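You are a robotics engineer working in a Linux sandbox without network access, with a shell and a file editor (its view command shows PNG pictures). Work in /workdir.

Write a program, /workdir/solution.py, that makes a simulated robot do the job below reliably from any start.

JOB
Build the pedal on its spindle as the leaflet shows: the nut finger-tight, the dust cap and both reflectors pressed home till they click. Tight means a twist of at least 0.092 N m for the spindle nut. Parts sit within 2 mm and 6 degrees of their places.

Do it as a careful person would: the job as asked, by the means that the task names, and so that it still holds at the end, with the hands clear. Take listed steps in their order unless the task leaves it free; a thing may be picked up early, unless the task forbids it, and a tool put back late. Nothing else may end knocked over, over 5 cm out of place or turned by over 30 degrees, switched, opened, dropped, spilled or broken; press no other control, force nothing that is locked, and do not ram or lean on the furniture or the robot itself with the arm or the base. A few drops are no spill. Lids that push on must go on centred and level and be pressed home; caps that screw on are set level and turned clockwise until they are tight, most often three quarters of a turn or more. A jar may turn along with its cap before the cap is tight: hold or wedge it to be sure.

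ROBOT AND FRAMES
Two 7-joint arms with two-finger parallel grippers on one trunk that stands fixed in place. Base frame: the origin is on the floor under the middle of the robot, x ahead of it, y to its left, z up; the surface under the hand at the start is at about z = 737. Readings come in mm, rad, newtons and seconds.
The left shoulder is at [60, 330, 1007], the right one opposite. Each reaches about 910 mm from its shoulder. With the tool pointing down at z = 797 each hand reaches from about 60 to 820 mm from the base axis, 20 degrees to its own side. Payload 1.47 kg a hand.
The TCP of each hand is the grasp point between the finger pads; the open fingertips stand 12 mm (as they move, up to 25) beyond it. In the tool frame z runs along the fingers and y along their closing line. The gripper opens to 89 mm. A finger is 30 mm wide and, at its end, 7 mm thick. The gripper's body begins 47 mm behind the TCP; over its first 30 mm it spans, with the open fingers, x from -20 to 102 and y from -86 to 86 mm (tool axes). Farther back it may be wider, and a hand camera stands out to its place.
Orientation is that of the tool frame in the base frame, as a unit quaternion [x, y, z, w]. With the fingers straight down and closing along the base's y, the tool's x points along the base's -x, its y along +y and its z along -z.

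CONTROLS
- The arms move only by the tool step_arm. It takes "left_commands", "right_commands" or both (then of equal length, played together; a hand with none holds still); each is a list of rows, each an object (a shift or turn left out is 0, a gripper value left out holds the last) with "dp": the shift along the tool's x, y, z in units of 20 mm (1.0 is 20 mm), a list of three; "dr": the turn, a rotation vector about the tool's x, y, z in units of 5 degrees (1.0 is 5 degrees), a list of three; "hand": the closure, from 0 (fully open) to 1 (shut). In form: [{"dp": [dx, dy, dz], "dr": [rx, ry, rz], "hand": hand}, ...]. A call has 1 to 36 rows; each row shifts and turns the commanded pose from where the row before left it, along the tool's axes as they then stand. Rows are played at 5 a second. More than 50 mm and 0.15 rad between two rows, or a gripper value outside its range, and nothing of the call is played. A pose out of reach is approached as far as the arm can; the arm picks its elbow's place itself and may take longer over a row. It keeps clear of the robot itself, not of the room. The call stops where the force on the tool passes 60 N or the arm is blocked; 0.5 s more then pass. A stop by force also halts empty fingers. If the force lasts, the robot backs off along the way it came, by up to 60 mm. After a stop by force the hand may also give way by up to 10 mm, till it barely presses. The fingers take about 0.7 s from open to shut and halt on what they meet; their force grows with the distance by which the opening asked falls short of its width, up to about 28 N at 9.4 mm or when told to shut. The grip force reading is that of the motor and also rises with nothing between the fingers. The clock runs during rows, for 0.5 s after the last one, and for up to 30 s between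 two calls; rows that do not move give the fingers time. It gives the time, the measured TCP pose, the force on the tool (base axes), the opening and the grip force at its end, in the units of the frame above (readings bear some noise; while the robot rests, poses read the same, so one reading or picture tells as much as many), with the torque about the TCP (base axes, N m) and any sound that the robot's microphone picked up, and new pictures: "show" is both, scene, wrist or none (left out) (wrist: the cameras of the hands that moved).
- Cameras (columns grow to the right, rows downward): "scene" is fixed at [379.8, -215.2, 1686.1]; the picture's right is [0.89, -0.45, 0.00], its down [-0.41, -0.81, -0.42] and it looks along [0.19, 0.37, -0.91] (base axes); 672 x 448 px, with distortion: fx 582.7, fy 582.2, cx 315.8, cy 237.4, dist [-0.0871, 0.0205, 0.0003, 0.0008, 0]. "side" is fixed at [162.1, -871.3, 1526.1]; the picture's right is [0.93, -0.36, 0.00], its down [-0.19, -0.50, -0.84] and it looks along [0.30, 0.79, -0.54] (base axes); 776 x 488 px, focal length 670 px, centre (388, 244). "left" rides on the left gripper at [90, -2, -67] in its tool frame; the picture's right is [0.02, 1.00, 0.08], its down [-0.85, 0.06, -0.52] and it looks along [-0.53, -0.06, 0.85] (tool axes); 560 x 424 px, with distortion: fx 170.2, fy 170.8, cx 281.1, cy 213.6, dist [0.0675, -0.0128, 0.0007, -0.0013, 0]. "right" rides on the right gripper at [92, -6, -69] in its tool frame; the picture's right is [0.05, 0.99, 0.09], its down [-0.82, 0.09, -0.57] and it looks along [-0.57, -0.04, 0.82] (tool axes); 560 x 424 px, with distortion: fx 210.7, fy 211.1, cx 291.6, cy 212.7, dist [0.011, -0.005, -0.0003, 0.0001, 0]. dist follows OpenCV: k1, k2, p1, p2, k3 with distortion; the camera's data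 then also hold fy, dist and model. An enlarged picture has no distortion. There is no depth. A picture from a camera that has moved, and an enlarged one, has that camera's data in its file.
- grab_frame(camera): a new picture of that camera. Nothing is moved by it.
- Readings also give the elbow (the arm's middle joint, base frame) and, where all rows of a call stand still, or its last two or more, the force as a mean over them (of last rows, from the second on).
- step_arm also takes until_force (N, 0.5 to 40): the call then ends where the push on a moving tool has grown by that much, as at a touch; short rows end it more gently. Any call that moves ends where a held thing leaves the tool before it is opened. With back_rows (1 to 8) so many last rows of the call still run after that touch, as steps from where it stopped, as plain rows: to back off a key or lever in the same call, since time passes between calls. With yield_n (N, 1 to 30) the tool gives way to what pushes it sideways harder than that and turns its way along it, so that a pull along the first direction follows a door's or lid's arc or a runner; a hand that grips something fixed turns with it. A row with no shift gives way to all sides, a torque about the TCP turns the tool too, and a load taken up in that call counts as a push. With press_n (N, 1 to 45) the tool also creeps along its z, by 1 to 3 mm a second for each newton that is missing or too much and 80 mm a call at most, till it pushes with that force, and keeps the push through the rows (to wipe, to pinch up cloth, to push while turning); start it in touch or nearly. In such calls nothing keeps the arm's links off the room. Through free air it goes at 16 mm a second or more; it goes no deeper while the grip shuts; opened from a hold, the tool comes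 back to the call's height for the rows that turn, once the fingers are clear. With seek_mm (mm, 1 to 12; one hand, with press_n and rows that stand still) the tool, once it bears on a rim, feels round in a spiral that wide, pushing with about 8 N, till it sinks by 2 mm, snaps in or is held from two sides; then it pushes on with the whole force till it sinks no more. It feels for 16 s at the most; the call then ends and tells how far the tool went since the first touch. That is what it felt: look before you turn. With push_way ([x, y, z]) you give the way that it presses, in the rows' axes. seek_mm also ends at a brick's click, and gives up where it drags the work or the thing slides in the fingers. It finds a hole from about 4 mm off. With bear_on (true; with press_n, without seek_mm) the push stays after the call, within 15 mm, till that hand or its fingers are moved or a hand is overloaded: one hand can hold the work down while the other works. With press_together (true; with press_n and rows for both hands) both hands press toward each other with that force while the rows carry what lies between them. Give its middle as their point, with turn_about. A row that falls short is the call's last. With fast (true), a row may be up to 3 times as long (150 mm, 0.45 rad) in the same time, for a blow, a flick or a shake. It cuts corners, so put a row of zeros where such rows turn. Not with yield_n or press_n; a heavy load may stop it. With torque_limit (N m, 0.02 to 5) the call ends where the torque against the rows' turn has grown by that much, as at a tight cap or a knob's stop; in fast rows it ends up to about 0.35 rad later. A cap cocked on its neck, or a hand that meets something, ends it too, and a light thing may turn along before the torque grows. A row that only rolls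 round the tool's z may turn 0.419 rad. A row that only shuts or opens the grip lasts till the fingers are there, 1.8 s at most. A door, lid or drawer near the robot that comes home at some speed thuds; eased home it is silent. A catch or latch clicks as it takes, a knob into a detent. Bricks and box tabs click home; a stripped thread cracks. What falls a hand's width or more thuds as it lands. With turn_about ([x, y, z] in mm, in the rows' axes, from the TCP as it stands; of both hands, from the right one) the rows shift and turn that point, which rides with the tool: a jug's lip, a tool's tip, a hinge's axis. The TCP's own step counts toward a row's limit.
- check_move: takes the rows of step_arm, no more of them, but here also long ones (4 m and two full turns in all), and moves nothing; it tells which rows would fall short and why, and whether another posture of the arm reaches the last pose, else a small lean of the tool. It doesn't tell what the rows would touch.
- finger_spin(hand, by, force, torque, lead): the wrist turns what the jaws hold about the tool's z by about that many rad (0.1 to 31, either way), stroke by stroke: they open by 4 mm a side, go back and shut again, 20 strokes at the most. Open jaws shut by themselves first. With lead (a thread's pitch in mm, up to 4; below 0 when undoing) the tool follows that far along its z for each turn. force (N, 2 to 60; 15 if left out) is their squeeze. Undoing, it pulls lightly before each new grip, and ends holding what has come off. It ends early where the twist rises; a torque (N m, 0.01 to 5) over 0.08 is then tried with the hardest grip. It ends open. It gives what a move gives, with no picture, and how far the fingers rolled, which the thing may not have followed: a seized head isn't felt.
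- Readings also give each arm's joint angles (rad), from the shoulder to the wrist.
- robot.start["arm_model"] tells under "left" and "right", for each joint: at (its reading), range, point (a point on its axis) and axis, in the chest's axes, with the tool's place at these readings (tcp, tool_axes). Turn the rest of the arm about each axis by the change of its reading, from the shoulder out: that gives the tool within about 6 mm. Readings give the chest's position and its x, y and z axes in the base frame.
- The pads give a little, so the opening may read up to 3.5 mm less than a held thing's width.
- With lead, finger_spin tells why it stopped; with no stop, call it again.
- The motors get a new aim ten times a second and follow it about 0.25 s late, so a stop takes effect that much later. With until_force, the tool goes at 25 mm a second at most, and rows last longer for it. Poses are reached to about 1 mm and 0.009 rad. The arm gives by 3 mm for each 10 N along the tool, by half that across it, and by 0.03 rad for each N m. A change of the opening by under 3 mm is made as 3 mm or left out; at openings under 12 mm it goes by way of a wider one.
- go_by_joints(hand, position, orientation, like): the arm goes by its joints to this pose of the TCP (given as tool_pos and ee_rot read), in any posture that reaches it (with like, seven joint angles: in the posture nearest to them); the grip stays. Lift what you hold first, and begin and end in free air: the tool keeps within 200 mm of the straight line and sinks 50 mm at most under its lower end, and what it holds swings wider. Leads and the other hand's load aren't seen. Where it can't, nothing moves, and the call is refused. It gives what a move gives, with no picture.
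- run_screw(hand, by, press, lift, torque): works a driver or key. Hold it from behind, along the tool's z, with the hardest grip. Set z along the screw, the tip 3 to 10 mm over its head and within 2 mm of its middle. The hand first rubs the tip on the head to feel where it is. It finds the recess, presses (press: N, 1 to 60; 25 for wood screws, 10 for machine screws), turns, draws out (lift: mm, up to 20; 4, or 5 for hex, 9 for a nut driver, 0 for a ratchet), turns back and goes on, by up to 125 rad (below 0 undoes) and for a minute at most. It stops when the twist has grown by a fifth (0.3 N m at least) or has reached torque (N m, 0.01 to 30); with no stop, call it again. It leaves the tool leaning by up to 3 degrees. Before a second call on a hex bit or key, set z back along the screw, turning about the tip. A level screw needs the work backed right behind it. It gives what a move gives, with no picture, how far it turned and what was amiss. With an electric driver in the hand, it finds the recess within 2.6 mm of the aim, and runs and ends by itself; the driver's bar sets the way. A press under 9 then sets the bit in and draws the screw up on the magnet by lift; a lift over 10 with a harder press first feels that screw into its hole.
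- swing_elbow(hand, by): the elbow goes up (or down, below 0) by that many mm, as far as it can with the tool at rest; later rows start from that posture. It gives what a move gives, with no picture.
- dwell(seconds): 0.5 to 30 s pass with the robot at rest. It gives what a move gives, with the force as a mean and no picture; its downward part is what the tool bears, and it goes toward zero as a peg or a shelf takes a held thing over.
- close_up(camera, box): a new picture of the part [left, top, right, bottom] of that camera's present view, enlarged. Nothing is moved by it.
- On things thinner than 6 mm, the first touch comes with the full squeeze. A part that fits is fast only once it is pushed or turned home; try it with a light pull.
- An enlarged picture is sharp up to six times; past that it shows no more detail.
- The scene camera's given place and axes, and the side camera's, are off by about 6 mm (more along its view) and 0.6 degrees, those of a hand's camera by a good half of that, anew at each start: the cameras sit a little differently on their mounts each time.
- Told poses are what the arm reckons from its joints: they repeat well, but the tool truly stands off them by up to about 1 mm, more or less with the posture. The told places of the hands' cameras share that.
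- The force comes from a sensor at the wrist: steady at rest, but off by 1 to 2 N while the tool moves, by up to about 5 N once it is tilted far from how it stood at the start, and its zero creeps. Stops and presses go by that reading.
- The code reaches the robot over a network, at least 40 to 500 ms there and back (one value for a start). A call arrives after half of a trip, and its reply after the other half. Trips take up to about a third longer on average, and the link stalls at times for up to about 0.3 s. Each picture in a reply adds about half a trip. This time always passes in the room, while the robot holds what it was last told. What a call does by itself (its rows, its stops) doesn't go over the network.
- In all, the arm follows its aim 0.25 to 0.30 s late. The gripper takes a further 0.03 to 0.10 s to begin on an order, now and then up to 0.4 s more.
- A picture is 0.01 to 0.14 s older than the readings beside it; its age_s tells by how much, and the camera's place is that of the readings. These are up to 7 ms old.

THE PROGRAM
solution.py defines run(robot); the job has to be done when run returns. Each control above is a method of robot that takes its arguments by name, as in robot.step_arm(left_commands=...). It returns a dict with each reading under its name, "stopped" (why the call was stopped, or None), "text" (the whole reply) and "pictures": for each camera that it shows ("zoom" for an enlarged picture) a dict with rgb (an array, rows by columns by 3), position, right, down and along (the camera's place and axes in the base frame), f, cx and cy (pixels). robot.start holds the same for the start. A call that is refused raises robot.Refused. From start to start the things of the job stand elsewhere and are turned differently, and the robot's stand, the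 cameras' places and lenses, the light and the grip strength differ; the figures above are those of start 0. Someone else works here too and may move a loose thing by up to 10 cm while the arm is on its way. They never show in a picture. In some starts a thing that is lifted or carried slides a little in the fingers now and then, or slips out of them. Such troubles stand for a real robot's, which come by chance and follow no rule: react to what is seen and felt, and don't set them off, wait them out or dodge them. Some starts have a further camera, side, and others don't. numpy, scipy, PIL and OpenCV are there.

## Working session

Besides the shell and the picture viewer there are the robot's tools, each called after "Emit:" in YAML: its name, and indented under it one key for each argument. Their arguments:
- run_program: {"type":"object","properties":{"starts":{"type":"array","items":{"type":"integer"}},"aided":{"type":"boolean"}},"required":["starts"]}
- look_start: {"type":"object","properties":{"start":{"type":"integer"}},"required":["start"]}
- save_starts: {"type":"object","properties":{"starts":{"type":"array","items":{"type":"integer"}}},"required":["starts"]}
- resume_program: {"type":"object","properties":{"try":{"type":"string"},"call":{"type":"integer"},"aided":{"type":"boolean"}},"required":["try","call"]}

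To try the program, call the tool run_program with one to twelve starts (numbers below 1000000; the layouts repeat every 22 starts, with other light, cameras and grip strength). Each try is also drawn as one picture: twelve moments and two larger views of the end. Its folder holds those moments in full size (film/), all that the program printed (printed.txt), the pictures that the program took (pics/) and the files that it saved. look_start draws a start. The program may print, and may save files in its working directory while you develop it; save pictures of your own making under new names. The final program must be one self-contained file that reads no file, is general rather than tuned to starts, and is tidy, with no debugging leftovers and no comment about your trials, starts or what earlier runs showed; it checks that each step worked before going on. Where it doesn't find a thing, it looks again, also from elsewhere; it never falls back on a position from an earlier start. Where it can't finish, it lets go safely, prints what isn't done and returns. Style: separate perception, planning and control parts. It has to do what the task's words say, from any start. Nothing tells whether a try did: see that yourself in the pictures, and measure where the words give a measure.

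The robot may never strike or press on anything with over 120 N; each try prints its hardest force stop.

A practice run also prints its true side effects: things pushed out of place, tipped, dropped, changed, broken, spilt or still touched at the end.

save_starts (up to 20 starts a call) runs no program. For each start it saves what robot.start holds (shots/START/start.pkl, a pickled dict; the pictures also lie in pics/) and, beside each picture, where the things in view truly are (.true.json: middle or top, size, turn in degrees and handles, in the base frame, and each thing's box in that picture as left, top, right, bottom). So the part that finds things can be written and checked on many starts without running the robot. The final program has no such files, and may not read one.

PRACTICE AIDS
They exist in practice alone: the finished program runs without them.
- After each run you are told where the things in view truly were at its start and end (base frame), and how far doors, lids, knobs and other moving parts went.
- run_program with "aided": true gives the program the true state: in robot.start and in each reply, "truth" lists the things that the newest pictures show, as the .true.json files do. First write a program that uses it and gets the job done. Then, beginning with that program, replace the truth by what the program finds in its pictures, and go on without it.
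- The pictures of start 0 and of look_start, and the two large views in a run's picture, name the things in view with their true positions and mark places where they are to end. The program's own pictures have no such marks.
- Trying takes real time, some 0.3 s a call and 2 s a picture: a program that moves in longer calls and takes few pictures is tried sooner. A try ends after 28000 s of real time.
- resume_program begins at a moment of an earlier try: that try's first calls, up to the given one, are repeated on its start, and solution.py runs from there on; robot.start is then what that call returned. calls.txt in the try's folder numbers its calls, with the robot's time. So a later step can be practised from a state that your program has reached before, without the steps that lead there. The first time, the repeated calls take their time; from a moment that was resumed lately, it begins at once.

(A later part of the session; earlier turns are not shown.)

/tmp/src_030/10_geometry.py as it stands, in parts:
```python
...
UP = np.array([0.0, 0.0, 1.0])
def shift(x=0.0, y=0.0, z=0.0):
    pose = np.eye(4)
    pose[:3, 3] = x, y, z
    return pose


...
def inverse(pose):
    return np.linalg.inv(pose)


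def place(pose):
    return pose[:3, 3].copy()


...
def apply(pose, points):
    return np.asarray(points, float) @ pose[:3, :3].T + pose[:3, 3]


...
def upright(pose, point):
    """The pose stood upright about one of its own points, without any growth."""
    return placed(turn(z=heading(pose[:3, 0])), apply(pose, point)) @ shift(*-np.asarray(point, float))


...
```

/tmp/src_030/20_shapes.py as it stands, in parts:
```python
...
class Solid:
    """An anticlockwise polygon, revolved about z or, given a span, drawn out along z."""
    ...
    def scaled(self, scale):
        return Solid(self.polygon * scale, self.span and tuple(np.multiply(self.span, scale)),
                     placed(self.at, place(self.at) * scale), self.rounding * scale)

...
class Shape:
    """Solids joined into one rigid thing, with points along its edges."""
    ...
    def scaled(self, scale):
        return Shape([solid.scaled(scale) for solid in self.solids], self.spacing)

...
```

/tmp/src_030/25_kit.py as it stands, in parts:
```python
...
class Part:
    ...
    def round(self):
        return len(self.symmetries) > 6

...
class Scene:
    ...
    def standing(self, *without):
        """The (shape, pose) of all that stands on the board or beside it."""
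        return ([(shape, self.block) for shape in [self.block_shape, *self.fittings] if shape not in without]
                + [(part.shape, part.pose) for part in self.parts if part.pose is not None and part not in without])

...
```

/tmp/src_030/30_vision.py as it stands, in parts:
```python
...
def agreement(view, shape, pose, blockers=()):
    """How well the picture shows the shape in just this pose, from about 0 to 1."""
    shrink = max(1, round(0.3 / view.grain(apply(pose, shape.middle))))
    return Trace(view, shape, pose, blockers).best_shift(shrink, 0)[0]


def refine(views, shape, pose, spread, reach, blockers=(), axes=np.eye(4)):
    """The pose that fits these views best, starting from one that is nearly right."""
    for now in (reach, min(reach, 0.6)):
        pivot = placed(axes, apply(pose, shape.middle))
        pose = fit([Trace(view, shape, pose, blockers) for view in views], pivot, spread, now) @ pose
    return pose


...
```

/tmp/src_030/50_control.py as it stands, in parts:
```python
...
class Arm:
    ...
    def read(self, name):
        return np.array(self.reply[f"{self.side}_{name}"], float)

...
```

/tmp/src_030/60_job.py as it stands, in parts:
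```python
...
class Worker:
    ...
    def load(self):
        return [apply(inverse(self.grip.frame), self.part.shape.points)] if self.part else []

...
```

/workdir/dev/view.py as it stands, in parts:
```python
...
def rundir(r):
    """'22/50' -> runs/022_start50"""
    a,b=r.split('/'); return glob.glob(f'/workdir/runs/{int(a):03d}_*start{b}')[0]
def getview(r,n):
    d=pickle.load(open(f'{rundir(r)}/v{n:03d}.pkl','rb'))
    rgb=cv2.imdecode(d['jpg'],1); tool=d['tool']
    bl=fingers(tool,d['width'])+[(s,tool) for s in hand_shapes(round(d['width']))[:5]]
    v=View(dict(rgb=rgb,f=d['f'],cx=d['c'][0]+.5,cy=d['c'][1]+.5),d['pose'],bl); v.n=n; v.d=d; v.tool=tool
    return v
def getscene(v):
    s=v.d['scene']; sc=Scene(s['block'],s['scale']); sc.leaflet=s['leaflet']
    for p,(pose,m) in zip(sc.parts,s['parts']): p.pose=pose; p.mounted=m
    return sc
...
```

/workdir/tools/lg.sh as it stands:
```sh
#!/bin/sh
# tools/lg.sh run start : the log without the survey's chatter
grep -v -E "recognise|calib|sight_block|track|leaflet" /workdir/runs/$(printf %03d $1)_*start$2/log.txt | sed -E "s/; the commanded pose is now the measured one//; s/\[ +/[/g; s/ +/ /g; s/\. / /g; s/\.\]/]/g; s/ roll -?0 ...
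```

View /workdir/runs/030_start45/film.png

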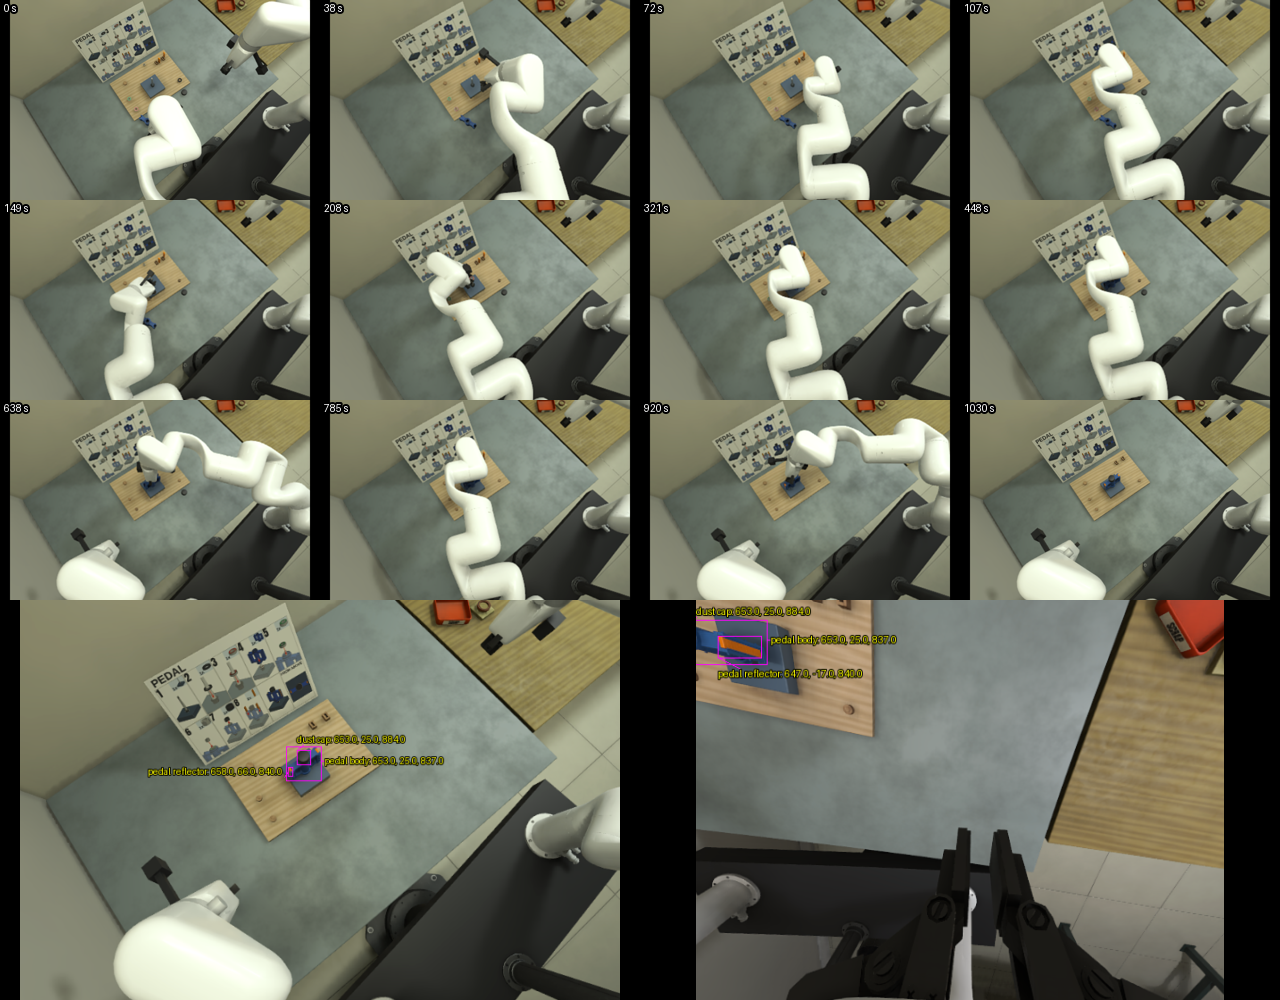

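```bash
cd /workdir && python3 dev/view.py 3 420 30/63:-4,-76,-92 30/3:-4,-120,-170; tools/lg.sh 30 3 | sed -E 's/v([0-9]+):/\1:/g; s/ \[\(\[.*$//' | cut -c1-200 | sed -n '/transfer nut/,$p' | grep -v -E "held d|touch nut" | head -120
```

```text
614 transfer nut left cost 5.1 w 12 pick [682 21 775] face -177 lean 5 end [626 -75 899] face 143 lean 5 h 7.0 foot [-13.39 -0 28.06]
622 not reached [1.5 0.1 -0.1] [0.27 0.1 -0.44]
637 loose nut True [672.64 21.18 752.39] [672.64 21.18 748.18] yaw -1.3 table 737.0 72:0.72 73:0.69 =0.67 t0.4
637 transfer nut left cost 4.4 w 12 pick [678 21 775] face 179 lean 5 end [623 -70 897] face 143 lean 5 h 7.0 foot [-7.39 -0 26.56]
648 work_free True -8.1:0 w 12.1
648 transfer nut left cost 0.0 w 12 end [623 -70 897] face 143 lean 5 h 7.0 foot [-7.39 -0 26.56]
654 fixture True [618.07 -65.11 749.27] yaw 7.6 body [0.14 -1.96 0 ] yaw 90.3 74:0.56 75:0.63 =0.40 t1.1 74:0.47 75:0.54 =0.52 t0.9 74:0.47 75:0.54 =0.52 t0.9
662 press [5.8 3 1.8] 4.0 2.2:1 4.0:18(-4,4) 4.0:0(0,1) w 12.1
668 press [5.8 3 1.8] 3.9 3.3:0(0,-1) 3.9:2(-1,0) 3.9:5(-2,1) 3.9:3(1,0) w 12.1
678 press [5.8 3 1.8] 3.6 3.6:2(0,-1) 3.6:5(-1,0) 3.6:1 w 12.1
684 press [5.8 3 1.8] 4.1 4.1:-1(-1,1) 4.1:1(-1,1) 4.1:5(-3,1) 4.1:1 w 12.1
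692 press [5.8 3 1.8] 3.6 3.6:3 3.6:5(-1,1) 3.6:0 w 12.1
698 press [5.8 3 1.8] 3.5 3.5:1 3.5:3 3.5:1 w 12.1
708 press [5.8 3 1.8] 3.7 3.7:2 3.7:4(-1,1) 3.7:1 w 12.1
714 press [5.8 3 1.8] 3.8 3.8:2(0,1) 3.8:4(1,0) 3.8:1 w 12.1
722 press [5.8 3 1.8] 3.5 3.5:3(-1,1) 3.5:1 w 12.1
728 press [5.8 3 1.8] 3.6 3.6:1 3.6:3 3.6:6(0,1) 3.6:1(0,-1) w 12.1
737 press [5.8 3 1.8] 3.7 3.7:3 3.7:4 3.7:1 w 12.1
743 press [5.8 3 1.8] 3.6 3.1:-4 3.6:2(-1,0) 3.6:4(-1,1) 3.6:1 w 12.1
744 SETBACK it did not go on
744 transfer nut left cost 0.2 w 12 end [623 -66 897] face 173 lean 5 h 7.0 foot [-7.49 -0.04 26.12]
751 fixture True [616.53 -64.45 748.09] yaw 7.6 body [0.08 -0.11 0 ] yaw 91.5 83:0.73 84:0.63 =0.69 t0.1 83:0.77 84:0.75 =0.76 t0.1 g0.932/0.930
759 press [5.8 3 1.8] 2.0 2.0:3 2.0:5(-1,1) 2.0:1 w 12.1
766 press [5.8 3 1.8] 2.5 2.5:-4(1,0) 2.5:1 2.5:4(-1,1) 2.5:1 w 12.1
773 press [5.8 3 1.8] 2.3 2.3:2(-1,0) 2.3:5(-2,1) 2.3:1 w 12.1
777 press [5.8 3 1.8] 2.2 2.2:4(-1,1) 2.1:4(-1,1) w 12.1
785 press [5.8 3 1.8] 2.5 2.5:-1(0,2) 2.5:1(-2,4) 2.5:3(0,1) 2.5:4(0,1) 2.5:0(0,1) w 12.1
790 press [5.8 3 1.8] 2.8 2.8:1(0,2) 2.8:4(1,1) 2.8:3(4,-2) w 12.1
799 press [5.8 3 1.8] 2.4 2.4:3(-1,0) 2.4:5(-1,1) 2.6:2 w 12.1
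803 press [5.8 3 1.8] 2.7 2.7:1(-1,1) 2.7:5(-1,2) 2.7:3(2,-1) w 12.1
808 not reached [-0.72 0.35 -1.94] [0.09 -0.17 0.18]
814 press [5.8 3 1.8] 2.1 2.1:2 2.1:4(-1,0) 2.1:1 w 12.1
820 press [5.8 3 1.8] 2.1 2.1:2(0,-1) 2.1:5(-1,0) 2.1:1 w 12.1
828 press [5.8 3 1.8] 2.2 1.7:0(0,-1) 2.2:2(1,0) 2.2:5(0,1) 2.2:1 w 12.1
833 press [5.8 3 1.8] 2.7 2.7:0(0,1) 2.7:2(-1,1) 2.7:5(-1,2) 2.7:1 w 12.1
834 SETBACK it did not go on
834 transfer nut left cost 0.3 w 12 end [619 -69 895] face 113 lean 5 h 7.0 foot [-7.28 -0.03 25.34]
840 fixture True [613.76 -64.58 748.44] yaw 7.8 body [1.34 0.34 0 ] yaw 88.9 92:0.66 93:0.66 =0.58 t0.7 92:0.74 93:0.67 =0.69 t0.4 g0.929/0.930
848 press [5.8 3 1.8] 2.7 2.7:2 2.7:5(-1,1) 2.7:1 w 12.1
855 press [5.8 3 1.8] 2.9 2.2:0(1,0) 2.9:-1(0,1) 2.9:3(0,2) 2.9:5(-2,2) 2.9:0 w 12.1
863 press [5.8 3 1.8] 2.4 2.4:1 2.4:4(-1,1) 2.7:1 w 12.1
868 press [5.8 3 1.8] 2.7 2.1:0(1,0) 2.7:2(0,1) 2.7:5(-1,1) 2.7:2(-1,2) w 12.1
875 press [5.8 3 1.8] 2.6 2.6:2 2.6:4(-1,0) 2.6:1 w 12.1
882 press [5.8 3 1.8] 3.2 3.2:-2(1,-1) 3.2:-1 3.2:3(-1,1) 3.2:5(-2,2) 3.2:0 w 12.1
890 press [5.8 3 1.8] 3.2 3.2:-1(-2,-1) 3.2:0(-2,0) 3.2:2(-2,0) 3.2:5(-3,1) 3.2:0 w 12.1
894 press [5.8 3 1.8] 2.8 2.8:3 3.6:4 w 12.1
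902 press [5.8 3 1.8] 2.7 2.7:3 2.7:2 w 12.1
907 press [5.8 3 1.8] 3.3 3.2:0(0,1) 3.2:2(0,1) 3.3:5(-1,2) 3.2:2 w 12.1
917 press [5.8 3 1.8] 3.2 3.1:-2(1,0) 3.2:3 3.2:6(-2,2) 3.2:1 w 12.1
922 press [5.8 3 1.8] 2.7 2.7:2 2.7:5(-1,1) 2.7:1 w 12.1
923 SETBACK it did not go on
923 transfer nut left cost 0.7 w 12 end [619 -62 895] face -156 lean 5 h 7.0 foot [-7.79 0.02 24.59]
931 fixture True [611.06 -65.46 748.06] yaw 6.9 body [-0.91 0.03 0 ] yaw 95.6 101:0.50 102:0.65 =0.60 t0.5 101:0.39 102:0.33 =0.37 t1.0 101:0.73 102:0.78 =0.73 t0.1 g0.933/0.930
940 press [5.8 3 1.8] 2.3 2.3:3 2.3:4(-1,1) 2.3:0 w 12.1
945 press [5.8 3 1.8] 2.9 2.9:0(-1,1) 2.9:2(-1,1) 2.9:4(1,0) 2.9:3 w 12.1
953 press [5.8 3 1.8] 2.2 2.2:2(0,1) 2.2:5(-1,1) 2.2:1(0,1) w 12.1
958 press [5.8 3 1.8] 2.7 2.7:-2 2.7:1(-1,0) 2.7:3(-1,1) 2.7:0 w 12.1
966 press [5.8 3 1.8] 1.9 1.9:3(0,1) 1.9:4(-1,1) 1.9:1 w 12.1
972 press [5.8 3 1.8] 3.4 3.4:-3(2,-1) 3.4:3 3.4:5(-2,2) 3.3:1 w 12.4
976 press [1.8 8 4 ] 0.0 0.0:2(-1,1) 0.0:7(-3,3) 0.0:8(-1,1) 0.0:10(-2,2) -0.1:0 w 12.4
978 is_held_down False -4.1:-1 0.1:1(0,1) w 12.4
982 press [3 3 1.8] 0.1 0.1:1 0.1:3(-1,1) 0.1:5(-2,2) 0.0:-1 w 12.4
985 is_held_down True 0.0:-7(2,-2) 0.0:-3(-1,0) w 12.4
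996 fixture True [612.52 -65.58 748.32] yaw 7.3 body [0.22 -0.13 0 ] yaw 95.4 107:0.79 108:0.74 =0.74 t0.1 107:0.78 108:0.63 =0.66 t0.2 g0.931/0.930
996 mounted nut True [0.09 -0.29 8.76] yaw -2.8 tilt 0.3 high -98 107:0.74 108:0.59 =0.58 t0.3
1065 reply left ['fingers rolled: 19.373', 'strokes: 7'] [612 -66 894] face -26 lean -0 roll -1 w 19.5 F [-0.2 -0.3 0.7]
1132 reply left ['fingers rolled: 18.85', 'strokes: 7'] [612 -66 890] face -26 lean -0 w 19.5 F [-0.3 -0.7 0.9]
1175 reply left ['fingers rolled: 7.313', 'strokes: 5', 'stopped: the twist at the wrist rose to the torque asked for'] [612 -65 889] face 127 lean 0 w 19.5 F [-0.7 -0.5 0.6]
1183 fixture False [612.52 -65.58 748.32] yaw 7.3 body [0.22 -0.13 0 ] yaw 95.4 109:0.17 110:0.08 =0.03 t0.1
1189 SETBACK the spindle did not show where it was
1195 fixture True [612.31 -65.31 748.28] yaw -6.1 body [-0.05 0.01 0 ] yaw 95.5 112:0.66 113:0.63 =0.53 t1.0 112:0.72 113:0.75 =0.71 t0.1 g0.930/0.930
1195 mounted nut True [-0.12 0.06 0.38] yaw 15.8 tilt 0.2 high 79 112:0.60 113:0.76 =0.59 t0.2
1195 touch body left cost 1.9 w 30 end [612 -65 871] face 87 lean -0 h None foot [0 0 85.2]
1205 fixture True [612.53 -63.43 747.79] yaw -6.1 body [0.23 -1.64 0 ] yaw 95.6 114:0.58 115:0.59 =0.53 t0.2 114:0.56 115:0.76 =0.73 t0.2 g0.934/0.930
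1222 fixture True [611.5 -64.24 748.04] yaw -6.1 body [1.12 -0.66 0 ] yaw 89.8 116:0.36 117:0.58 =0.58 t1.0 116:0.44 117:0.44 =0.36 t0.8 116:0.74 117:0.73 =0.73 t0.1 g0.933/0.930
1222 transfer dust cap None
1222 SETBACK it could not be taken from where it was last seen
1240 transfer dust cap right cost 3.6 w 30 pick [704 -48 774] face -170 lean 5 end [612 -68 884] face -126 lean 5 h 0.9 foot [-0.75 -0 25.66]
1255 loose dust cap True [706.02 -47.08 756.98] [706.02 -47.08 747.29] yaw -14.5 table 736.1 124:0.84 125:0.87 =0.84 t0.7 124:0.62 125:0.61 =0.59 t179.0
1255 transfer dust cap right cost 3.6 w 30 pick [705 -47 773] face -165 lean 5 end [613 -67 883] face -126 lean 5 h 0.9 foot [-0.75 0 25.66]
1265 work_free True -3.4:-2(-1,0) -7.8:-2(-1,0) -11.0:-2(-1,0) w 30.1
1265 transfer dust cap right cost 0.1 w 30 end [613 -67 883] face -126 lean 5 h 0.9 foot [-0.75 0 25.66]
1270 not reached [-1.02 0.45 -0.94] [-0.28 0.12 0.03]
1273 fixture True [611.21 -64.82 747.72] yaw -6.0 body [1.5 -0.55 0 ] yaw 89.8 126:0.64 127:0.62 =0.42 t0.6 126:0.79 127:0.67 =0.72 t0.3 g0.931/0.930
1282 press [7.5 3 1.8] 5.8 5.8:3(-1,0) 5.7:1 w 30.1
1286 press [1.7 8 4 ] 0.1 0.0:2(-1,-1) 0.1:8(-2,-1) 0.1:11(-4,-2) 0.0:0 w 30.1
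1289 touch dust cap right cost 0.0 w 0 end [613 -66 904] face -156 lean -0 h None foot [0 -0 46.6]
1295 fixture True [612.73 -66.55 747.59] yaw -6.1 body [-0.08 1.07 0 ] yaw 89.9 130:0.71 131:0.67 =0.67 t0.4 130:0.73 131:0.64 =0.64 t0.3 g0.929/0.930
1295 mounted dust cap True [-0.06 -0.32 1.77] yaw -3.4 tilt 0.4 high -103 130:0.87 131:0.80 =0.81 t0.4
1295 touch dust cap right cost 0.0 w 0 end [613 -66 903] face -156 lean -0 h None foot [0.07 -0 46.6 ]
1309 press [10.8 44 3.5] 4.3 2.6:1 2.8:6(-2,-1) 2.9:10(-2,-1) 3.0:14(-4,-2) 3.3:19(-5,-2) 3.4:21(-3,-2) 4.3:26(-5,-3)['heard: snap'] 3.8:1 w 0.0
1316 fixture True [612.7 -65.59 747.7 ] yaw -6.1 body [0.2 0.25 0 ] yaw 89.9 132:0.78 133:0.57 =0.66 t0.2 132:0.70 133:0.73 =0.73 t0.3 g0.928/0.930
1316 mounted dust cap True [-0 0.01 0.72] yaw -1.2 tilt 0.4 high -129 132:0.83 133:0.88 =0.80 t0.4
1316 transfer first reflector right cost 3.5 w 4 pick [711 -238 798] face 164 lean 5 end [622 -27 879] face 174 lean 5 h 13.1 foot [-10.81 -0 63.51]
1325 loose first reflector False [706.27 -236.33 758.13] [706.27 -236.33 733.8 ] yaw 74.4 table 736.5 134:0.26 135:0.05 =-0.03 t5.0
1325 SETBACK it could not be taken from where it was last seen
1337 transfer first reflector None
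1337 SETBACK it could not be taken from where it was last seen
1350 transfer first reflector None
1350 SETBACK it could not be taken from where it was last seen
1358 transfer first reflector None
1358 SETBACK it could not be taken from where it was last seen
1368 not reached [0.15 -0.5 1.56] [0.11 0.18 0.02]
1370 transfer first reflector None
1370 SETBACK it could not be taken from where it was last seen
1377 transfer first reflector None
1377 SETBACK it could not be taken from where it was last seen
1384 transfer first reflector None
1384 SETBACK it could not be taken from where it was last seen
1391 transfer first reflector None
1391 SETBACK it could not be taken from where it was last seen
1405 transfer first reflector None
1405 SETBACK it could not be taken from where it was last seen
1418 transfer first reflector None
1418 SETBACK it could not be taken from where it was last seen
1418 SETBACK the first reflector could not be fitted
```

View /tmp/a.png

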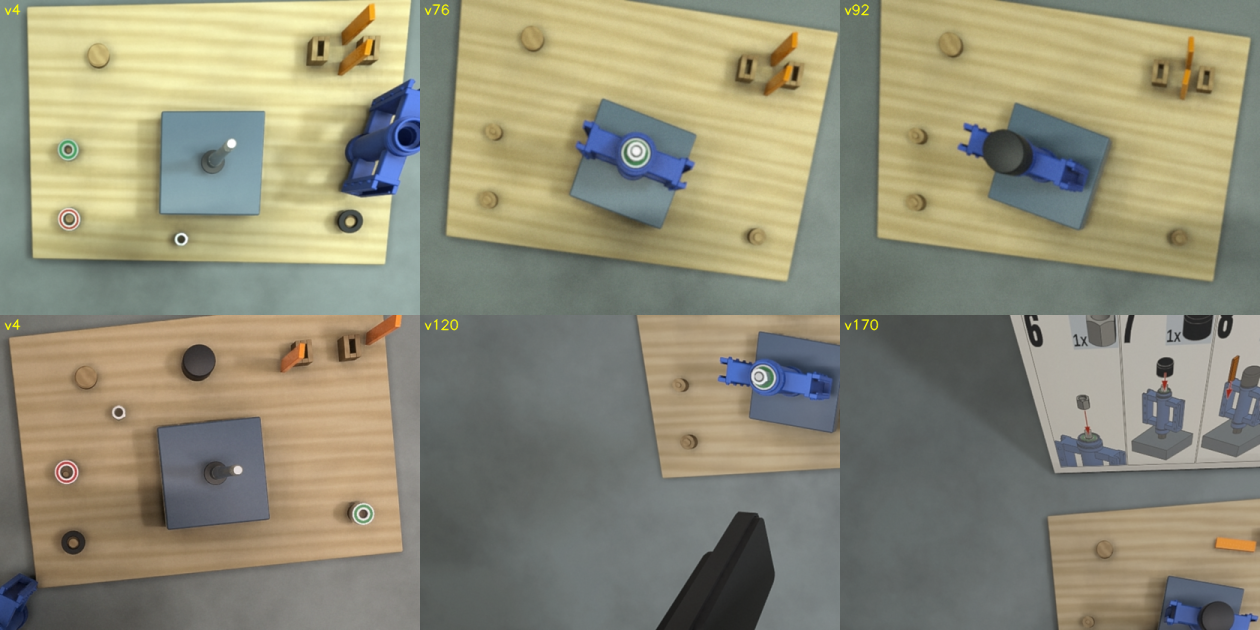

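```bash
cd /workdir
cat > tools/lg.sh <<'E'
#!/bin/sh
# tools/lg.sh run start : the log without the survey's chatter
grep -v -E "recognise|calib|sight_block|track|leaflet" /workdir/runs/$(printf %03d $1)_*start$2/log.txt | sed -E "s/; the commanded pose is now the measured one//; s/\[ +/[/g; s/ +/ /g; s/\. / /g; s/\.\]/]/g; s/ roll -?0//g; s/(h [0-9]+\.[0-9])[0-9]+/\1/; s/^\[[0-9]+\/[0-9]+\/([0-9]+)\]/\1/; s/ tilt 0.0//g; s/v([0-9]+):/\1:/g; s/ \[\(\[.*$//; s/ h None//; s/(:-?[0-9]+)\(-?[0-3],-?[0-3]\)/\1/g"
E
for s in 45 52; do echo == $s; tools/lg.sh 30 $s | grep -E "press|mounted|reply|is_held|UNWIND|SETBACK|cannot|size_block" | cut -c1-170; done; python3 dev/view.py 2 420 30/63:-124,-125
```

```text
== 45
35 size_block [652.42 25.87 756.72] yaw 81.2 0.984
103 press [9 3 1.8] 8.7 8.7:0 w 23.6
110 press [27.2 8 4 ] 27.1 26.8:0 w 23.6
122 mounted seal True [-0.4 -0.88 31.56] yaw -0.3 tilt 10.4 high 18 29:0.86 30:0.78 =0.80 t10.4
156 press [42.5 38 3.5] 36.6 3.4:2 4.9:5 7.4:6 10.3:7 13.9:8 16.6:8 18.8:10 22.2:10 24.3:12 24.6:17 24.8:20 25.3:26 25.6:30(-4,2) 36.3:18 36.4:24 36.5:29(-4,1) 36.5:34(-4
167 mounted seal True [-0.56 -0.28 -0.16] yaw -0.7 tilt 3.6 high -38 31:0.82 32:0.80 =0.80 t3.6
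209 press [9 3 1.8] 9.2 9.0:0 w 24.0
232 press [82.2 8 4 ] 81.6 67.5:0 70.4:2 70.5:8 74.1:5 76.7:6 78.2:6 79.8:6 81.3:6 81.6:8 81.5:0 w 24.0
248 mounted red bearing True [0.11 -0.37 0.06] yaw 0.9 tilt 1.9 high 39 39:0.95 40:0.94 =0.92 t1.9
260 UNWIND left [0 -8 24 108 -1 69 25]
302 press [9 3 1.8] 9.2 9.5:0 w 31.6
321 press [85.8 8 4 ] 75.8 75.7:2 75.8:6 75.8:8 75.7:2 w 31.6
355 press [18.3 30 3.5] 14.8 2.2:3 2.4:7 2.8:10 3.8:13 12.3:8 12.4:12 12.3:15 12.9:18 13.2:21 13.0:21 14.7:27 14.8:30 13.5:3 w 13.6
356 reply left ['stopped in row 3 (left hand): the held thing left the tool'] [661 20 921] face 156 lean 10 w 13.9 F [-0.2 0.4 0.2]
434 press [7.5 3 1.8] 2.2 2.2:1 2.2:4 2.2:1 w 21.6
439 press [7.5 3 1.8] 2.5 2.4:1 2.5:3 2.8:0 w 21.6
447 press [7.5 3 1.8] 2.1 1.9:2 2.1:5 2.1:1 w 21.6
453 press [7.5 3 1.8] 5.3 3.2:1 4.6:2 5.3:4 5.3:1 w 21.6
457 press [1.8 8 4 ] 2.2 0.0:0 0.1:4 2.2:6 2.1:0 w 21.6
466 mounted green bearing True [0.56 -0.03 11.62] yaw -1.0 tilt 3.3 high -28 62:0.88 63:0.93 =0.85 t3.3
488 press [21.2 38 3.5] 14.8 3.1:5 5.1:5 7.7:7 11.9:6 14.5:7 14.5:12 14.6:15 14.6:20 14.7:24(-4,2) 14.7:28 14.7:31(-4,2) 14.7:34 14.8:39(-4,2) 14.6:0 w 10.9
496 mounted green bearing True [-0.06 0.04 -0.06] yaw 1.1 tilt 1.0 high 145 64:0.84 65:0.94 =0.85 t1.0
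550 press [6 3 1.8] 2.2 2.2:3 2.2:4 4.4:-1 w 13.3
554 press [6 3 1.8] 4.2 4.2:2 4.2:4 4.2:5 w 13.3
558 press [1.5 8 4 ] 0.0 0.0:2 0.0:6 0.0:8 0.0:0 w 12.8
560 is_held_down True 0.0:-5 0.0:0 w 12.8
569 mounted nut True [-0.1 0.2 7.95] yaw 43.4 tilt 0.5 high 27 72:0.80 73:0.60 =0.67 t0.5
638 reply right ['fingers rolled: 18.675', 'strokes: 7'] [653 25 910] face 45 lean 0 w 21.2 F [-0.2 0.5 -0.1]
707 reply right ['fingers rolled: 18.85', 'strokes: 7'] [652 25 906] face 44 lean -1 w 21.2 F [-0.2 0.8 -0.2]
728 reply right ['fingers rolled: 1.449', 'strokes: 3', 'stopped: the twist at the wrist rose to the torque asked for'] [652 25 906] face 131 lean 0 w 20.4 F [-0.3 0.6 -0
738 mounted nut True [-0.19 0.03 0.26] yaw 23.2 tilt 0.4 high 35 74:0.77 75:0.75 =0.74 t0.4
790 press [7.8 3 1.8] 6.0 4.5:0 5.9:2 6.0:5 5.9:1 w 32.5
794 press [1.8 8 4 ] 0.1 0.0:1 0.0:5 0.1:9 -0.1:0 w 32.5
803 mounted dust cap True [0.09 -0.28 1.9 ] yaw 0.7 tilt 0.6 high 63 82:0.87 83:0.76 =0.67 t0.6
823 press [10.9 44 3.5] 4.6 2.8:1 2.9:5 2.9:8 3.1:14 3.1:17(-4,2) 3.2:20 3.3:24 3.5:28 3.6:32(-4,2) 3.7:36(-4,2) 3.9:38(-4,2) 4.6:41['heard: snap'] 4.0:1 w 0.0
830 mounted dust cap True [0.13 0.06 0.8 ] yaw -0.4 tilt 0.6 high 78 84:0.74 85:0.88 =0.69 t0.6
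878 press [9 3 1.8] 8.8 9.0:0 w 4.8
887 press [32.5 8 4 ] 32.3 7.4:0 19.7:0 32.3:2 32.3:1 w 4.8
899 mounted first reflector True [0.13 0.87 1.08] yaw -1.3 tilt 0.7 high 146 92:0.89 93:0.84 =0.85 t0.7
910 press [10.2 20 3.5] 3.5 3.5:0['heard: snap'] 3.4:0 w 0.0
918 mounted first reflector True [-0.16 -0.63 -0.54] yaw 0.2 tilt 0.7 high -8 94:0.89 95:0.88 =0.80 t0.7
959 press [9 3 1.8] 9.4 9.2:0 w 4.8
968 press [32 8 4] 33.9 33.5:0 w 4.8
980 mounted second reflector True [-0.23 2.4 1.75] yaw -2.2 tilt 2.9 high 179 102:0.62 103:0.73 =0.70 t2.9
991 press [11 20 3.5] 4.9 4.9:3['heard: snap'] 4.8:1 w 0.0
999 mounted second reflector False [-0.23 2.4 1.75] yaw -2.2 tilt 2.9 high 179 104:0.00 105:0.00 =0.00 t0.0
1008 mounted second reflector False [-0.23 2.4 1.75] yaw -2.2 tilt 2.9 high 179 106:0.88 107:0.00 =0.00 t0.8
1020 mounted second reflector True [0 0.4 -0.19] yaw 0.5 tilt 0.3 high -165 108:0.88 109:0.84 =0.85 t0.3
== 52
34 size_block [620.39 -88.79 747.04] yaw 4.3 0.9855
87 press [9 3 1.8] 9.2 2.4:0 7.2:0 9.2:0 9.0:0 w 23.5
100 press [86.4 8 4 ] 49.0 16.3:0 48.6:5 49.0:8(-4,2) 48.9:1 w 23.5
109 mounted seal True [-0.07 0.18 35.4 ] yaw -0.1 tilt 3.3 high -52 24:0.83 25:0.86 =0.84 t3.3
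140 press [45 38 3.5] 27.7 3.4:6 3.5:9(-4,3) 3.8:13 5.8:14 6.4:16 7.4:19 8.3:23 8.5:26 9.4:29 11.6:31 14.5:30 16.9:32 20.1:32 22.6:34 23.5:37 26.1:35 27.4:37 27.7:39 26.2
151 mounted seal True [0.12 0.38 12.19] yaw 0.0 tilt 12.7 high 141 26:0.70 27:0.76 =0.73 t12.7
176 press [23.6 38 3.5] 9.0 2.8:5 3.1:8 4.0:12(-4,3) 4.2:16(-4,3) 4.5:19(-4,3) 8.0:19 8.2:22(-4,3) 8.4:26 8.5:30(-4,3) 8.7:33 9.0:38(-5,4) 8.2:1 w 13.3
186 mounted seal True [0.41 0.24 9.32] yaw 0.4 tilt 7.3 high -10 28:0.79 29:0.78 =0.74 t7.3
213 press [19.7 38 3.5] 9.1 2.5:3 3.1:6 4.4:9 4.7:12 4.9:15 6.7:19 7.2:21 7.5:26(-4,4) 7.7:30 7.8:32 8.2:36 8.7:38 9.1:39 8.4:3 w 13.6
222 mounted seal True [0.24 0.56 5.37] yaw -0.1 tilt 6.6 high 86 30:0.70 31:0.77 =0.62 t6.6
250 press [15.7 38 3.5] 9.6 3.1:4 3.3:8 3.9:12(-4,3) 4.1:15 4.7:20(-4,2) 5.6:23(-4,3) 7.7:24 7.9:28 8.2:32 9.5:33 9.5:38 9.6:40 8.6:0 w 13.9
261 mounted seal True [0.42 -0.48 0.16] yaw 0.4 tilt 2.2 high -77 32:0.77 33:0.79 =0.79 t2.2
301 press [9 3 1.8] 9.2 9.1:0 w 23.5
318 press [82.4 8 4 ] 69.9 56.1:0 69.7:4 69.9:8(-4,2) 69.9:1 w 23.5
327 mounted red bearing True [0.48 0.25 11.02] yaw 0.5 tilt 0.8 high 119 40:0.91 41:0.90 =0.91 t0.8
355 press [20.2 38 3.5] 14.0 2.5:5 2.8:8 3.4:12 3.5:16(-4,1) 4.3:20(-4,2) 5.2:22 5.6:25(-4,2) 11.5:22 13.0:24 13.7:27 13.8:32(-4,2) 13.9:36 14.0:39 13.1:0 w 13.6
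365 mounted red bearing True [0.38 0.2 0.41] yaw 0.2 tilt 0.9 high -171 42:0.93 43:0.90 =0.90 t0.9
426 press [9 3 1.8] 8.8 8.7:0 w 31.6
445 press [85.9 8 4 ] 75.8 75.7:1 75.7:8 75.8:9 75.7:2 w 31.6
472 press [17.8 30 3.5] 11.1 2.6:5 2.9:9 3.1:14 3.3:18 3.3:21(-4,-1) 11.1:2['stopped in row 1 (right hand): the held thing left the tool'] 11.2:1 w 13.6
549 press [7.4 3 1.8] 2.5 2.5:2 2.5:5 2.5:1 w 21.5
556 press [7.4 3 1.8] 4.2 4.2:2 4.2:6 4.2:1 w 21.5
559 press [3.2 8 4 ] 1.7 0.0:4 1.1:7 1.7:8 1.6:-1 w 21.5
568 mounted green bearing True [0.69 0.13 13.43] yaw -0.1 tilt 0.4 high 135 64:0.81 65:0.86 =0.81 t0.4
587 press [22.5 38 3.5] 8.6 2.3:6 2.4:10 2.5:14(-4,-1) 3.5:16 4.5:19 8.3:20 8.5:24(-4,-2) 8.6:28(-4,-2) 8.6:33(-4,-2) 8.6:36(-5,-2) 8.6:38 8.6:1 w 10.7
594 mounted green bearing True [-0.13 0.09 6.75] yaw 2.0 tilt 0.7 high -59 66:0.94 67:0.91 =0.89 t0.7
612 press [15.9 38 3.5] 2.5 2.0:2 2.0:8 2.0:12 2.1:17 2.1:21(-5,-3) 2.1:25(-4,-2) 2.1:28 2.1:33(-4,-2) 2.2:38(-6,-3) 2.5:39 2.3:1 w 10.7
619 mounted green bearing True [0.28 0.18 7.11] yaw 0.6 tilt 0.9 high -90 68:0.97 69:0.93 =0.92 t0.9
638 press [16.3 38 3.5] 2.7 2.4:5 2.6:10 2.6:13 2.6:19(-5,-2) 2.6:22 2.6:27(-5,-2) 2.7:31(-6,-2) 2.7:34(-4,-2) 2.7:38(-4,-3) 1.7:0 w 10.4
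645 mounted green bearing True [-2.6 0.39 7.04] yaw 0.8 tilt 0.3 high -102 70:0.80 71:0.88 =0.76 t0.3
664 press [16.1 38 3.5] 1.8 0.3:3 0.3:9 0.4:12 0.8:18(-4,-2) 1.1:21(-6,-2) 2.7:23(-7,-1) 2.8:28(-7,-1) 3.1:31(-6,-1) 1.8:2['stopped in row 1 (right hand): the held thing 
672 mounted green bearing True [0.02 0.24 6.72] yaw 0.3 tilt 1.6 high 141 72:0.88 73:0.93 =0.88 t1.6
695 press [16 38 3.5] 9.4 2.5:2 2.6:6 2.7:12(-4,-1) 2.8:15 2.9:18 5.3:20(-4,-1) 8.3:20 9.3:23 9.3:28(-4,-1) 9.3:31 9.4:36(-4,-2) 9.4:39(-5,-2) 9.3:2 w 10.7
702 mounted green bearing True [0.23 0.06 0.29] yaw 1.4 tilt 0.7 high -28 74:0.91 75:0.87 =0.85 t0.7
744 press [6 3 1.8] 2.7 2.6:2 2.7:5 2.7:1 w 12.8
750 press [6 3 1.8] 4.2 4.2:-1 4.2:2 4.2:5 4.2:1 w 12.8
752 press [2 8 4] 0.0 0.0:3 0.0:8(-4,-2) 0.0:0 w 12.8
754 is_held_down False -3.9:0 0.0:0 w 12.8
756 press [3 3 1.8] 0.0 0.0:3 0.0:0 w 12.8
760 is_held_down True 0.0:-6 0.0:-1 w 12.8
768 mounted nut True [-0.33 -0.17 8.2 ] yaw -5.0 tilt 0.6 high 23 82:0.61 83:0.63 =0.60 t0.6
837 reply right ['fingers rolled: 18.151', 'strokes: 7'] [622 -89 900] face 40 lean -0 w 21.2 F [-0.2 -0.5 0 ]
907 reply right ['fingers rolled: 18.85', 'strokes: 7'] [621 -90 897] face 39 lean -0 w 21.2 F [0.5 -0.7 -0.2]
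930 reply right ['fingers rolled: 2.304', 'strokes: 3', 'stopped: the twist at the wrist rose to the torque asked for'] [621 -90 896] face 125 lean 0 w 20.3 F [0.2 -0.3 -
939 mounted nut True [-0.18 -0.16 0.42] yaw 5.5 tilt 0.3 high 46 84:0.75 85:0.73 =0.70 t0.3
975 press [7.7 3 1.8] 6.0 5.9:3 6.0:4 5.8:1 w 31.9
978 press [1.7 8 4 ] 0.2 -0.1:2 0.1:7 0.2:9 -0.2:0 w 31.9
987 mounted dust cap True [0.03 -0.2 1.77] yaw 0.0 tilt 0.2 high -127 92:0.86 93:0.88 =0.86 t0.2
1000 press [10.8 44 3.5] 4.4 2.9:3 3.0:5 3.1:10(-4,-2) 3.2:12 4.4:17(-4,-2)['heard: snap'] 4.1:0 w 0.0
1007 mounted dust cap True [-0.12 -0.21 0.75] yaw -1.3 tilt 0.6 high -42 94:0.86 95:0.88 =0.77 t0.6
1046 press [9 3 1.8] 10.0 10.7:0 w 4.9
1054 press [31 8 4] 30.6 30.5:0 w 4.9
1066 mounted first reflector True [-0.02 0.48 1.09] yaw 1.4 tilt 0.6 high -178 102:0.89 103:0.86 =0.90 t0.6
1078 press [10.2 20 3.5] 4.2 3.0:1 4.2:4['heard: snap'] 4.2:1 w 0.0
1086 mounted first reflector True [-0.21 0.31 -0.41] yaw 2.0 tilt 0.2 high -145 104:0.88 105:0.88 =0.87 t0.2
1126 press [9 3 1.8] 8.9 9.2:0 w 4.9
1136 press [32.1 8 4 ] 30.7 4.2:0 7.9:0 30.6:2 30.7:8 30.7:9 30.6:1 w 4.9
1147 mounted second reflector True [-1.16 -0.87 1.79] yaw -0.2 tilt 1.5 high -59 112:0.77 113:0.17 =0.59 t1.5
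1159 press [10.9 20 3.5] 4.5 3.4:5 4.5:8['heard: snap'] 4.3:1 w 0.0
1167 mounted second reflector True [-0.3 0.15 0.52] yaw -2.7 tilt 0.5 high -106 114:0.69 115:0.67 =0.64 t0.5
```

View /tmp/a.png

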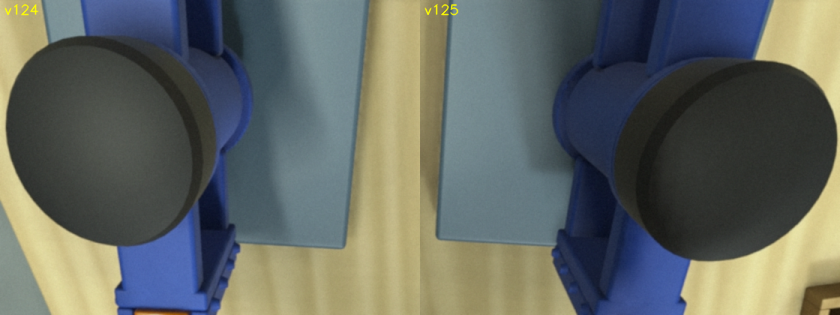

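```bash
cd /workdir && cat > /tmp/t1.py <<'E'
exec(open('/workdir/dev/view.py').read().split("if __name__")[0])
import re
for r in ('30/63','30/45','30/52','30/3'):
    F=pickle.load(open(rundir(r)+'/fits.pkl','rb')); print(r)
    for l in open(rundir(r)+'/log.txt'):
        if 'mounted nut' in l: break
        if 'fixture True' in l and 'body' in l:
            ns=sorted({int(x) for x in re.findall(r'v(\d+):',l)})[-2:]
            vs=[getview(r,n) for n in ns]; sc=getscene(vs[1]); s=sc.scale
            for v in vs:
                if v.d['held']: v.blockers.append((next(p.shape for p in sc.parts if p.name==v.d['held'][0]),v.tool@inverse(v.d['held'][1])))
            bl,sb=F[ns[0]]['block']; bo,so=F[ns[0]]['body']
            a=apply(bl,UP*133*s); b=place(upright(bo,UP*.9*82.3*s))+UP*92.5*s
            tip=Shape([Solid([(0,110),(4,110),(4,131.94),(2.95,133),(0,133)])],0.5).scaled(s)
            g=shift(*b-UP*133*s); blk=sc.standing(sc.block_shape)
            p=refine(vs,tip,g,[1,1,.1,.01,.01,.01],1.0,blk)
            print(ns,f'{sb:.2f} {so:.2f} block-body',a-b,'tip-body',apply(p,UP*133*s)-b,[round(agreement(v,tip,p,blk),2) for v in vs],'bodytilt',bo[:2,2]*57.3,'green' if sc.parts[3].mounted else '',vs[0].d['side'])
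E
python3 /tmp/t1.py; python3 dev/view.py 4 320 30/3:-111,-118,-124,-134
```

```text
30/63
[46, 47] 0.57 0.74 block-body [-0.28 -0.2  -0.15] tip-body [-0.4  -0.23 -0.02] [0.72, 0.79] bodytilt [0.09 0.03]  left
[48, 49] 0.82 0.75 block-body [-0.4  -0.14 -0.31] tip-body [-0.35 -0.14 -0.11] [0.83, 0.78] bodytilt [0.06 0.04]  left
[50, 51] 0.75 0.73 block-body [-0.43  0.19 -0.21] tip-body [-0.51  0.12 -0.02] [0.74, 0.82] bodytilt [0.03 0.14]  left
[54, 55] 0.61 0.72 block-body [-0.5   0.22 -0.26] tip-body [-0.49  0.19 -0.11] [0.8, 0.74] bodytilt [0.05 0.03]  left
[58, 59] 0.50 0.71 block-body [-0.12  0.13  0.01] tip-body [-0.25 -0.01 -0.03] [0.56, 0.35] bodytilt [0.01 0.04] green left
[60, 61] 0.45 0.71 block-body [ 0.82 -0.21  0.61] tip-body [-0.13 -0.07  0.05] [0.57, 0.78] bodytilt [-0.39  0.44] green left
[64, 65] 0.66 0.73 block-body [-0.07  0.29 -0.26] tip-body [-0.08  0.03  0.05] [0.56, 0.64] bodytilt [-0.59  0.67] green right
[68, 69] 0.66 0.69 block-body [ 2.3   0.83 -0.91] tip-body [ 0.13  0.45 -0.  ] [0.79, 0.56] bodytilt [-0.56 -0.03] green right
30/45
[47, 48] 0.71 0.56 block-body [-1.89 -3.6  -9.33] tip-body [ 0.22 -0.15 -0.01] [-0.15, -0.01] bodytilt [ 0.42 -0.57]  left
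[49, 50] 0.69 0.67 block-body [-1.82  0.7  -0.83] tip-body [-0.07 -0.09  0.06] [0.09, 0.19] bodytilt [ 1.32 -0.53]  left
[51, 52] 0.70 0.67 block-body [-1.76  0.58 -0.42] tip-body [-0.04  0.23  0.03] [0.16, 0.07] bodytilt [ 1.09 -0.7 ]  left
[53, 54] 0.64 0.71 block-body [-1.42  0.3  -0.42] tip-body [0.2  0.14 0.05] [0.22, 0.12] bodytilt [ 0.72 -0.58]  left
[57, 58] 0.50 0.66 block-body [-0.4   0.39  0.98] tip-body [-0.06  0.47 -0.07] [0.45, 0.09] bodytilt [ 0.75 -0.3 ]  left
[62, 63] 0.79 0.67 block-body [-1.55  0.56 -0.12] tip-body [-0.36 -0.08  0.02] [0.15, 0.46] bodytilt [ 0.59 -0.4 ] green left
[64, 65] 0.71 0.73 block-body [-0.27  0.08 -0.2 ] tip-body [-0.22  0.02 -0.08] [0.46, 0.6] bodytilt [-0.4  -0.14] green left
[68, 69] 0.84 0.71 block-body [-0.11 -0.04 -0.36] tip-body [-0.1  -0.01 -0.17] [0.64, 0.63] bodytilt [-0.3   0.14] green right
[72, 73] 0.73 0.75 block-body [-0.02 -0.12 -0.4 ] tip-body [ 0.24  0.36 -0.02] [0.56, 0.67] bodytilt [-0.2   0.17] green right
30/52
[50, 51] 0.84 0.76 block-body [-1.07  3.78 -8.78] tip-body [-0.22  0.23 -0.01] [0.05, 0.2] bodytilt [ 0.42 -1.68]  right
[52, 53] 0.82 0.74 block-body [-0.34  0.11 -0.49] tip-body [-0.26  0.11 -0.24] [0.87, 0.85] bodytilt [0.25 0.03]  right
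[54, 55] 0.64 0.73 block-body [-0.28  0.4   0.25] tip-body [-0.36  0.19 -0.24] [0.81, 0.75] bodytilt [0.05 0.03]  right
[56, 57] 0.57 0.75 block-body [-0.37  0.2  -0.24] tip-body [-0.39  0.13 -0.29] [0.78, 0.76] bodytilt [0.02 0.02]  right
[60, 61] 0.85 0.78 block-body [-0.41  0.15 -0.38] tip-body [-0.39  0.15 -0.28] [0.74, 0.73] bodytilt [0.06 0.  ]  right
[64, 65] 0.74 0.72 block-body [-1.14  0.13 -1.05] tip-body [ 0.02  0.05 -0.04] [0.53, 0.35] bodytilt [-0.06 -0.01] green right
[66, 67] 0.77 0.73 block-body [-0.28  0.41 -0.35] tip-body [-0.12  0.07 -0.02] [0.24, 0.46] bodytilt [-0.   -0.13] green right
[68, 69] 0.72 0.76 block-body [-0.41  0.12 -0.24] tip-body [-0.37  0.17 -0.16] [0.52, 0.6] bodytilt [-0.02 -0.01] green right
[70, 71] 0.56 0.70 block-body [ 2.37  0.13 -0.49] tip-body [-0.32  0.12 -0.2 ] [0.43, 0.6] bodytilt [0.01 0.01] green right
[72, 73] 0.74 0.70 block-body [-0.4   0.1  -0.23] tip-body [-0.33  0.2  -0.2 ] [0.59, 0.64] bodytilt [ 0.   -0.02] green right
[74, 75] 0.76 0.76 block-body [-0.12  0.11 -0.17] tip-body [-0.12  0.08 -0.15] [0.57, 0.61] bodytilt [-0.1  -0.06] green right
[78, 79] 0.78 0.78 block-body [-0.11  0.07 -0.28] tip-body [-0.09  0.08 -0.13] [0.55, 0.59] bodytilt [-0.01 -0.02] green right
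[82, 83] 0.84 0.76 block-body [ 0.23  0.11 -0.11] tip-body [ 0.2   0.09 -0.02] [0.74, 0.66] bodytilt [ 0.01 -0.05] green right
30/3
[48, 49] 0.75 0.70 block-body [-3.12  2.59 -8.28] tip-body [-0.07  0.13 -0.06] [-0.03, 0.21] bodytilt [ 1.76 -1.23]  left
[50, 51] 0.73 0.68 block-body [-0.44  0.02 -0.18] tip-body [-0.41  0.01 -0.03] [0.73, 0.8] bodytilt [ 0.23 -0.24]  left
[52, 53] 0.75 0.72 block-body [-0.44  0.05 -0.39] tip-body [-0.38  0.   -0.12] [0.73, 0.75] bodytilt [ 0.2 -0.2]  right
[54, 55] 0.63 0.77 block-body [-0.3  -0.07 -0.26] tip-body [-0.29 -0.12 -0.09] [0.73, 0.74] bodytilt [ 0.15 -0.09]  right
[58, 59] 0.81 0.73 block-body [-0.18  0.01 -0.13] tip-body [-0.26  0.01 -0.1 ] [0.76, 0.79] bodytilt [0.19 0.1 ]  right
[62, 63] 0.61 0.72 block-body [-0.56 -0.36 -0.84] tip-body [-0.17  0.   -0.03] [0.54, 0.48] bodytilt [0.16 0.09] green right
[64, 65] 0.71 0.70 block-body [ 0.07 -0.29 -0.12] tip-body [-0.    0.18 -0.05] [0.27, 0.32] bodytilt [0.18 0.08] green right
[66, 67] 0.65 0.59 block-body [-1.04 -0.42 -0.95] tip-body [-0.17 -0.2  -0.01] [0.49, 0.43] bodytilt [ 0.2  -0.82] green right
[68, 69] 0.53 0.71 block-body [ 1.68 -1.18  0.74] tip-body [-0.14  0.01 -0.06] [0.46, 0.58] bodytilt [0.26 0.02] green right
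[70, 71] 0.59 0.72 block-body [-1.38 -1.22 -0.38] tip-body [-0.27  0.11 -0.1 ] [0.52, 0.64] bodytilt [0.01 0.14] green right
[74, 75] 0.40 0.52 block-body [ -0.4    1.92 -10.66] tip-body [-0.23 -0.08 -0.04] [0.28, 0.57] bodytilt [-0.1   0.93] green left
[83, 84] 0.69 0.76 block-body [-0.09  0.1  -0.26] tip-body [-0.06  0.09 -0.12] [0.51, 0.49] bodytilt [ 0.11 -0.03] green left
[92, 93] 0.58 0.69 block-body [-1.28 -0.52 -0.33] tip-body [-0.09 -0.26 -0.11] [0.48, 0.48] bodytilt [ 0.16 -0.31] green left
[101, 102] 0.60 0.73 block-body [0.91 0.08 0.76] tip-body [ 0.04  0.08 -0.05] [0.52, 0.53] bodytilt [0.05 0.02] green left
[107, 108] 0.74 0.66 block-body [-0.24  0.1  -0.37] tip-body [-0.26  0.31  0.  ] [0.19, 0.2] bodytilt [ 0.04 -0.19] green left
```

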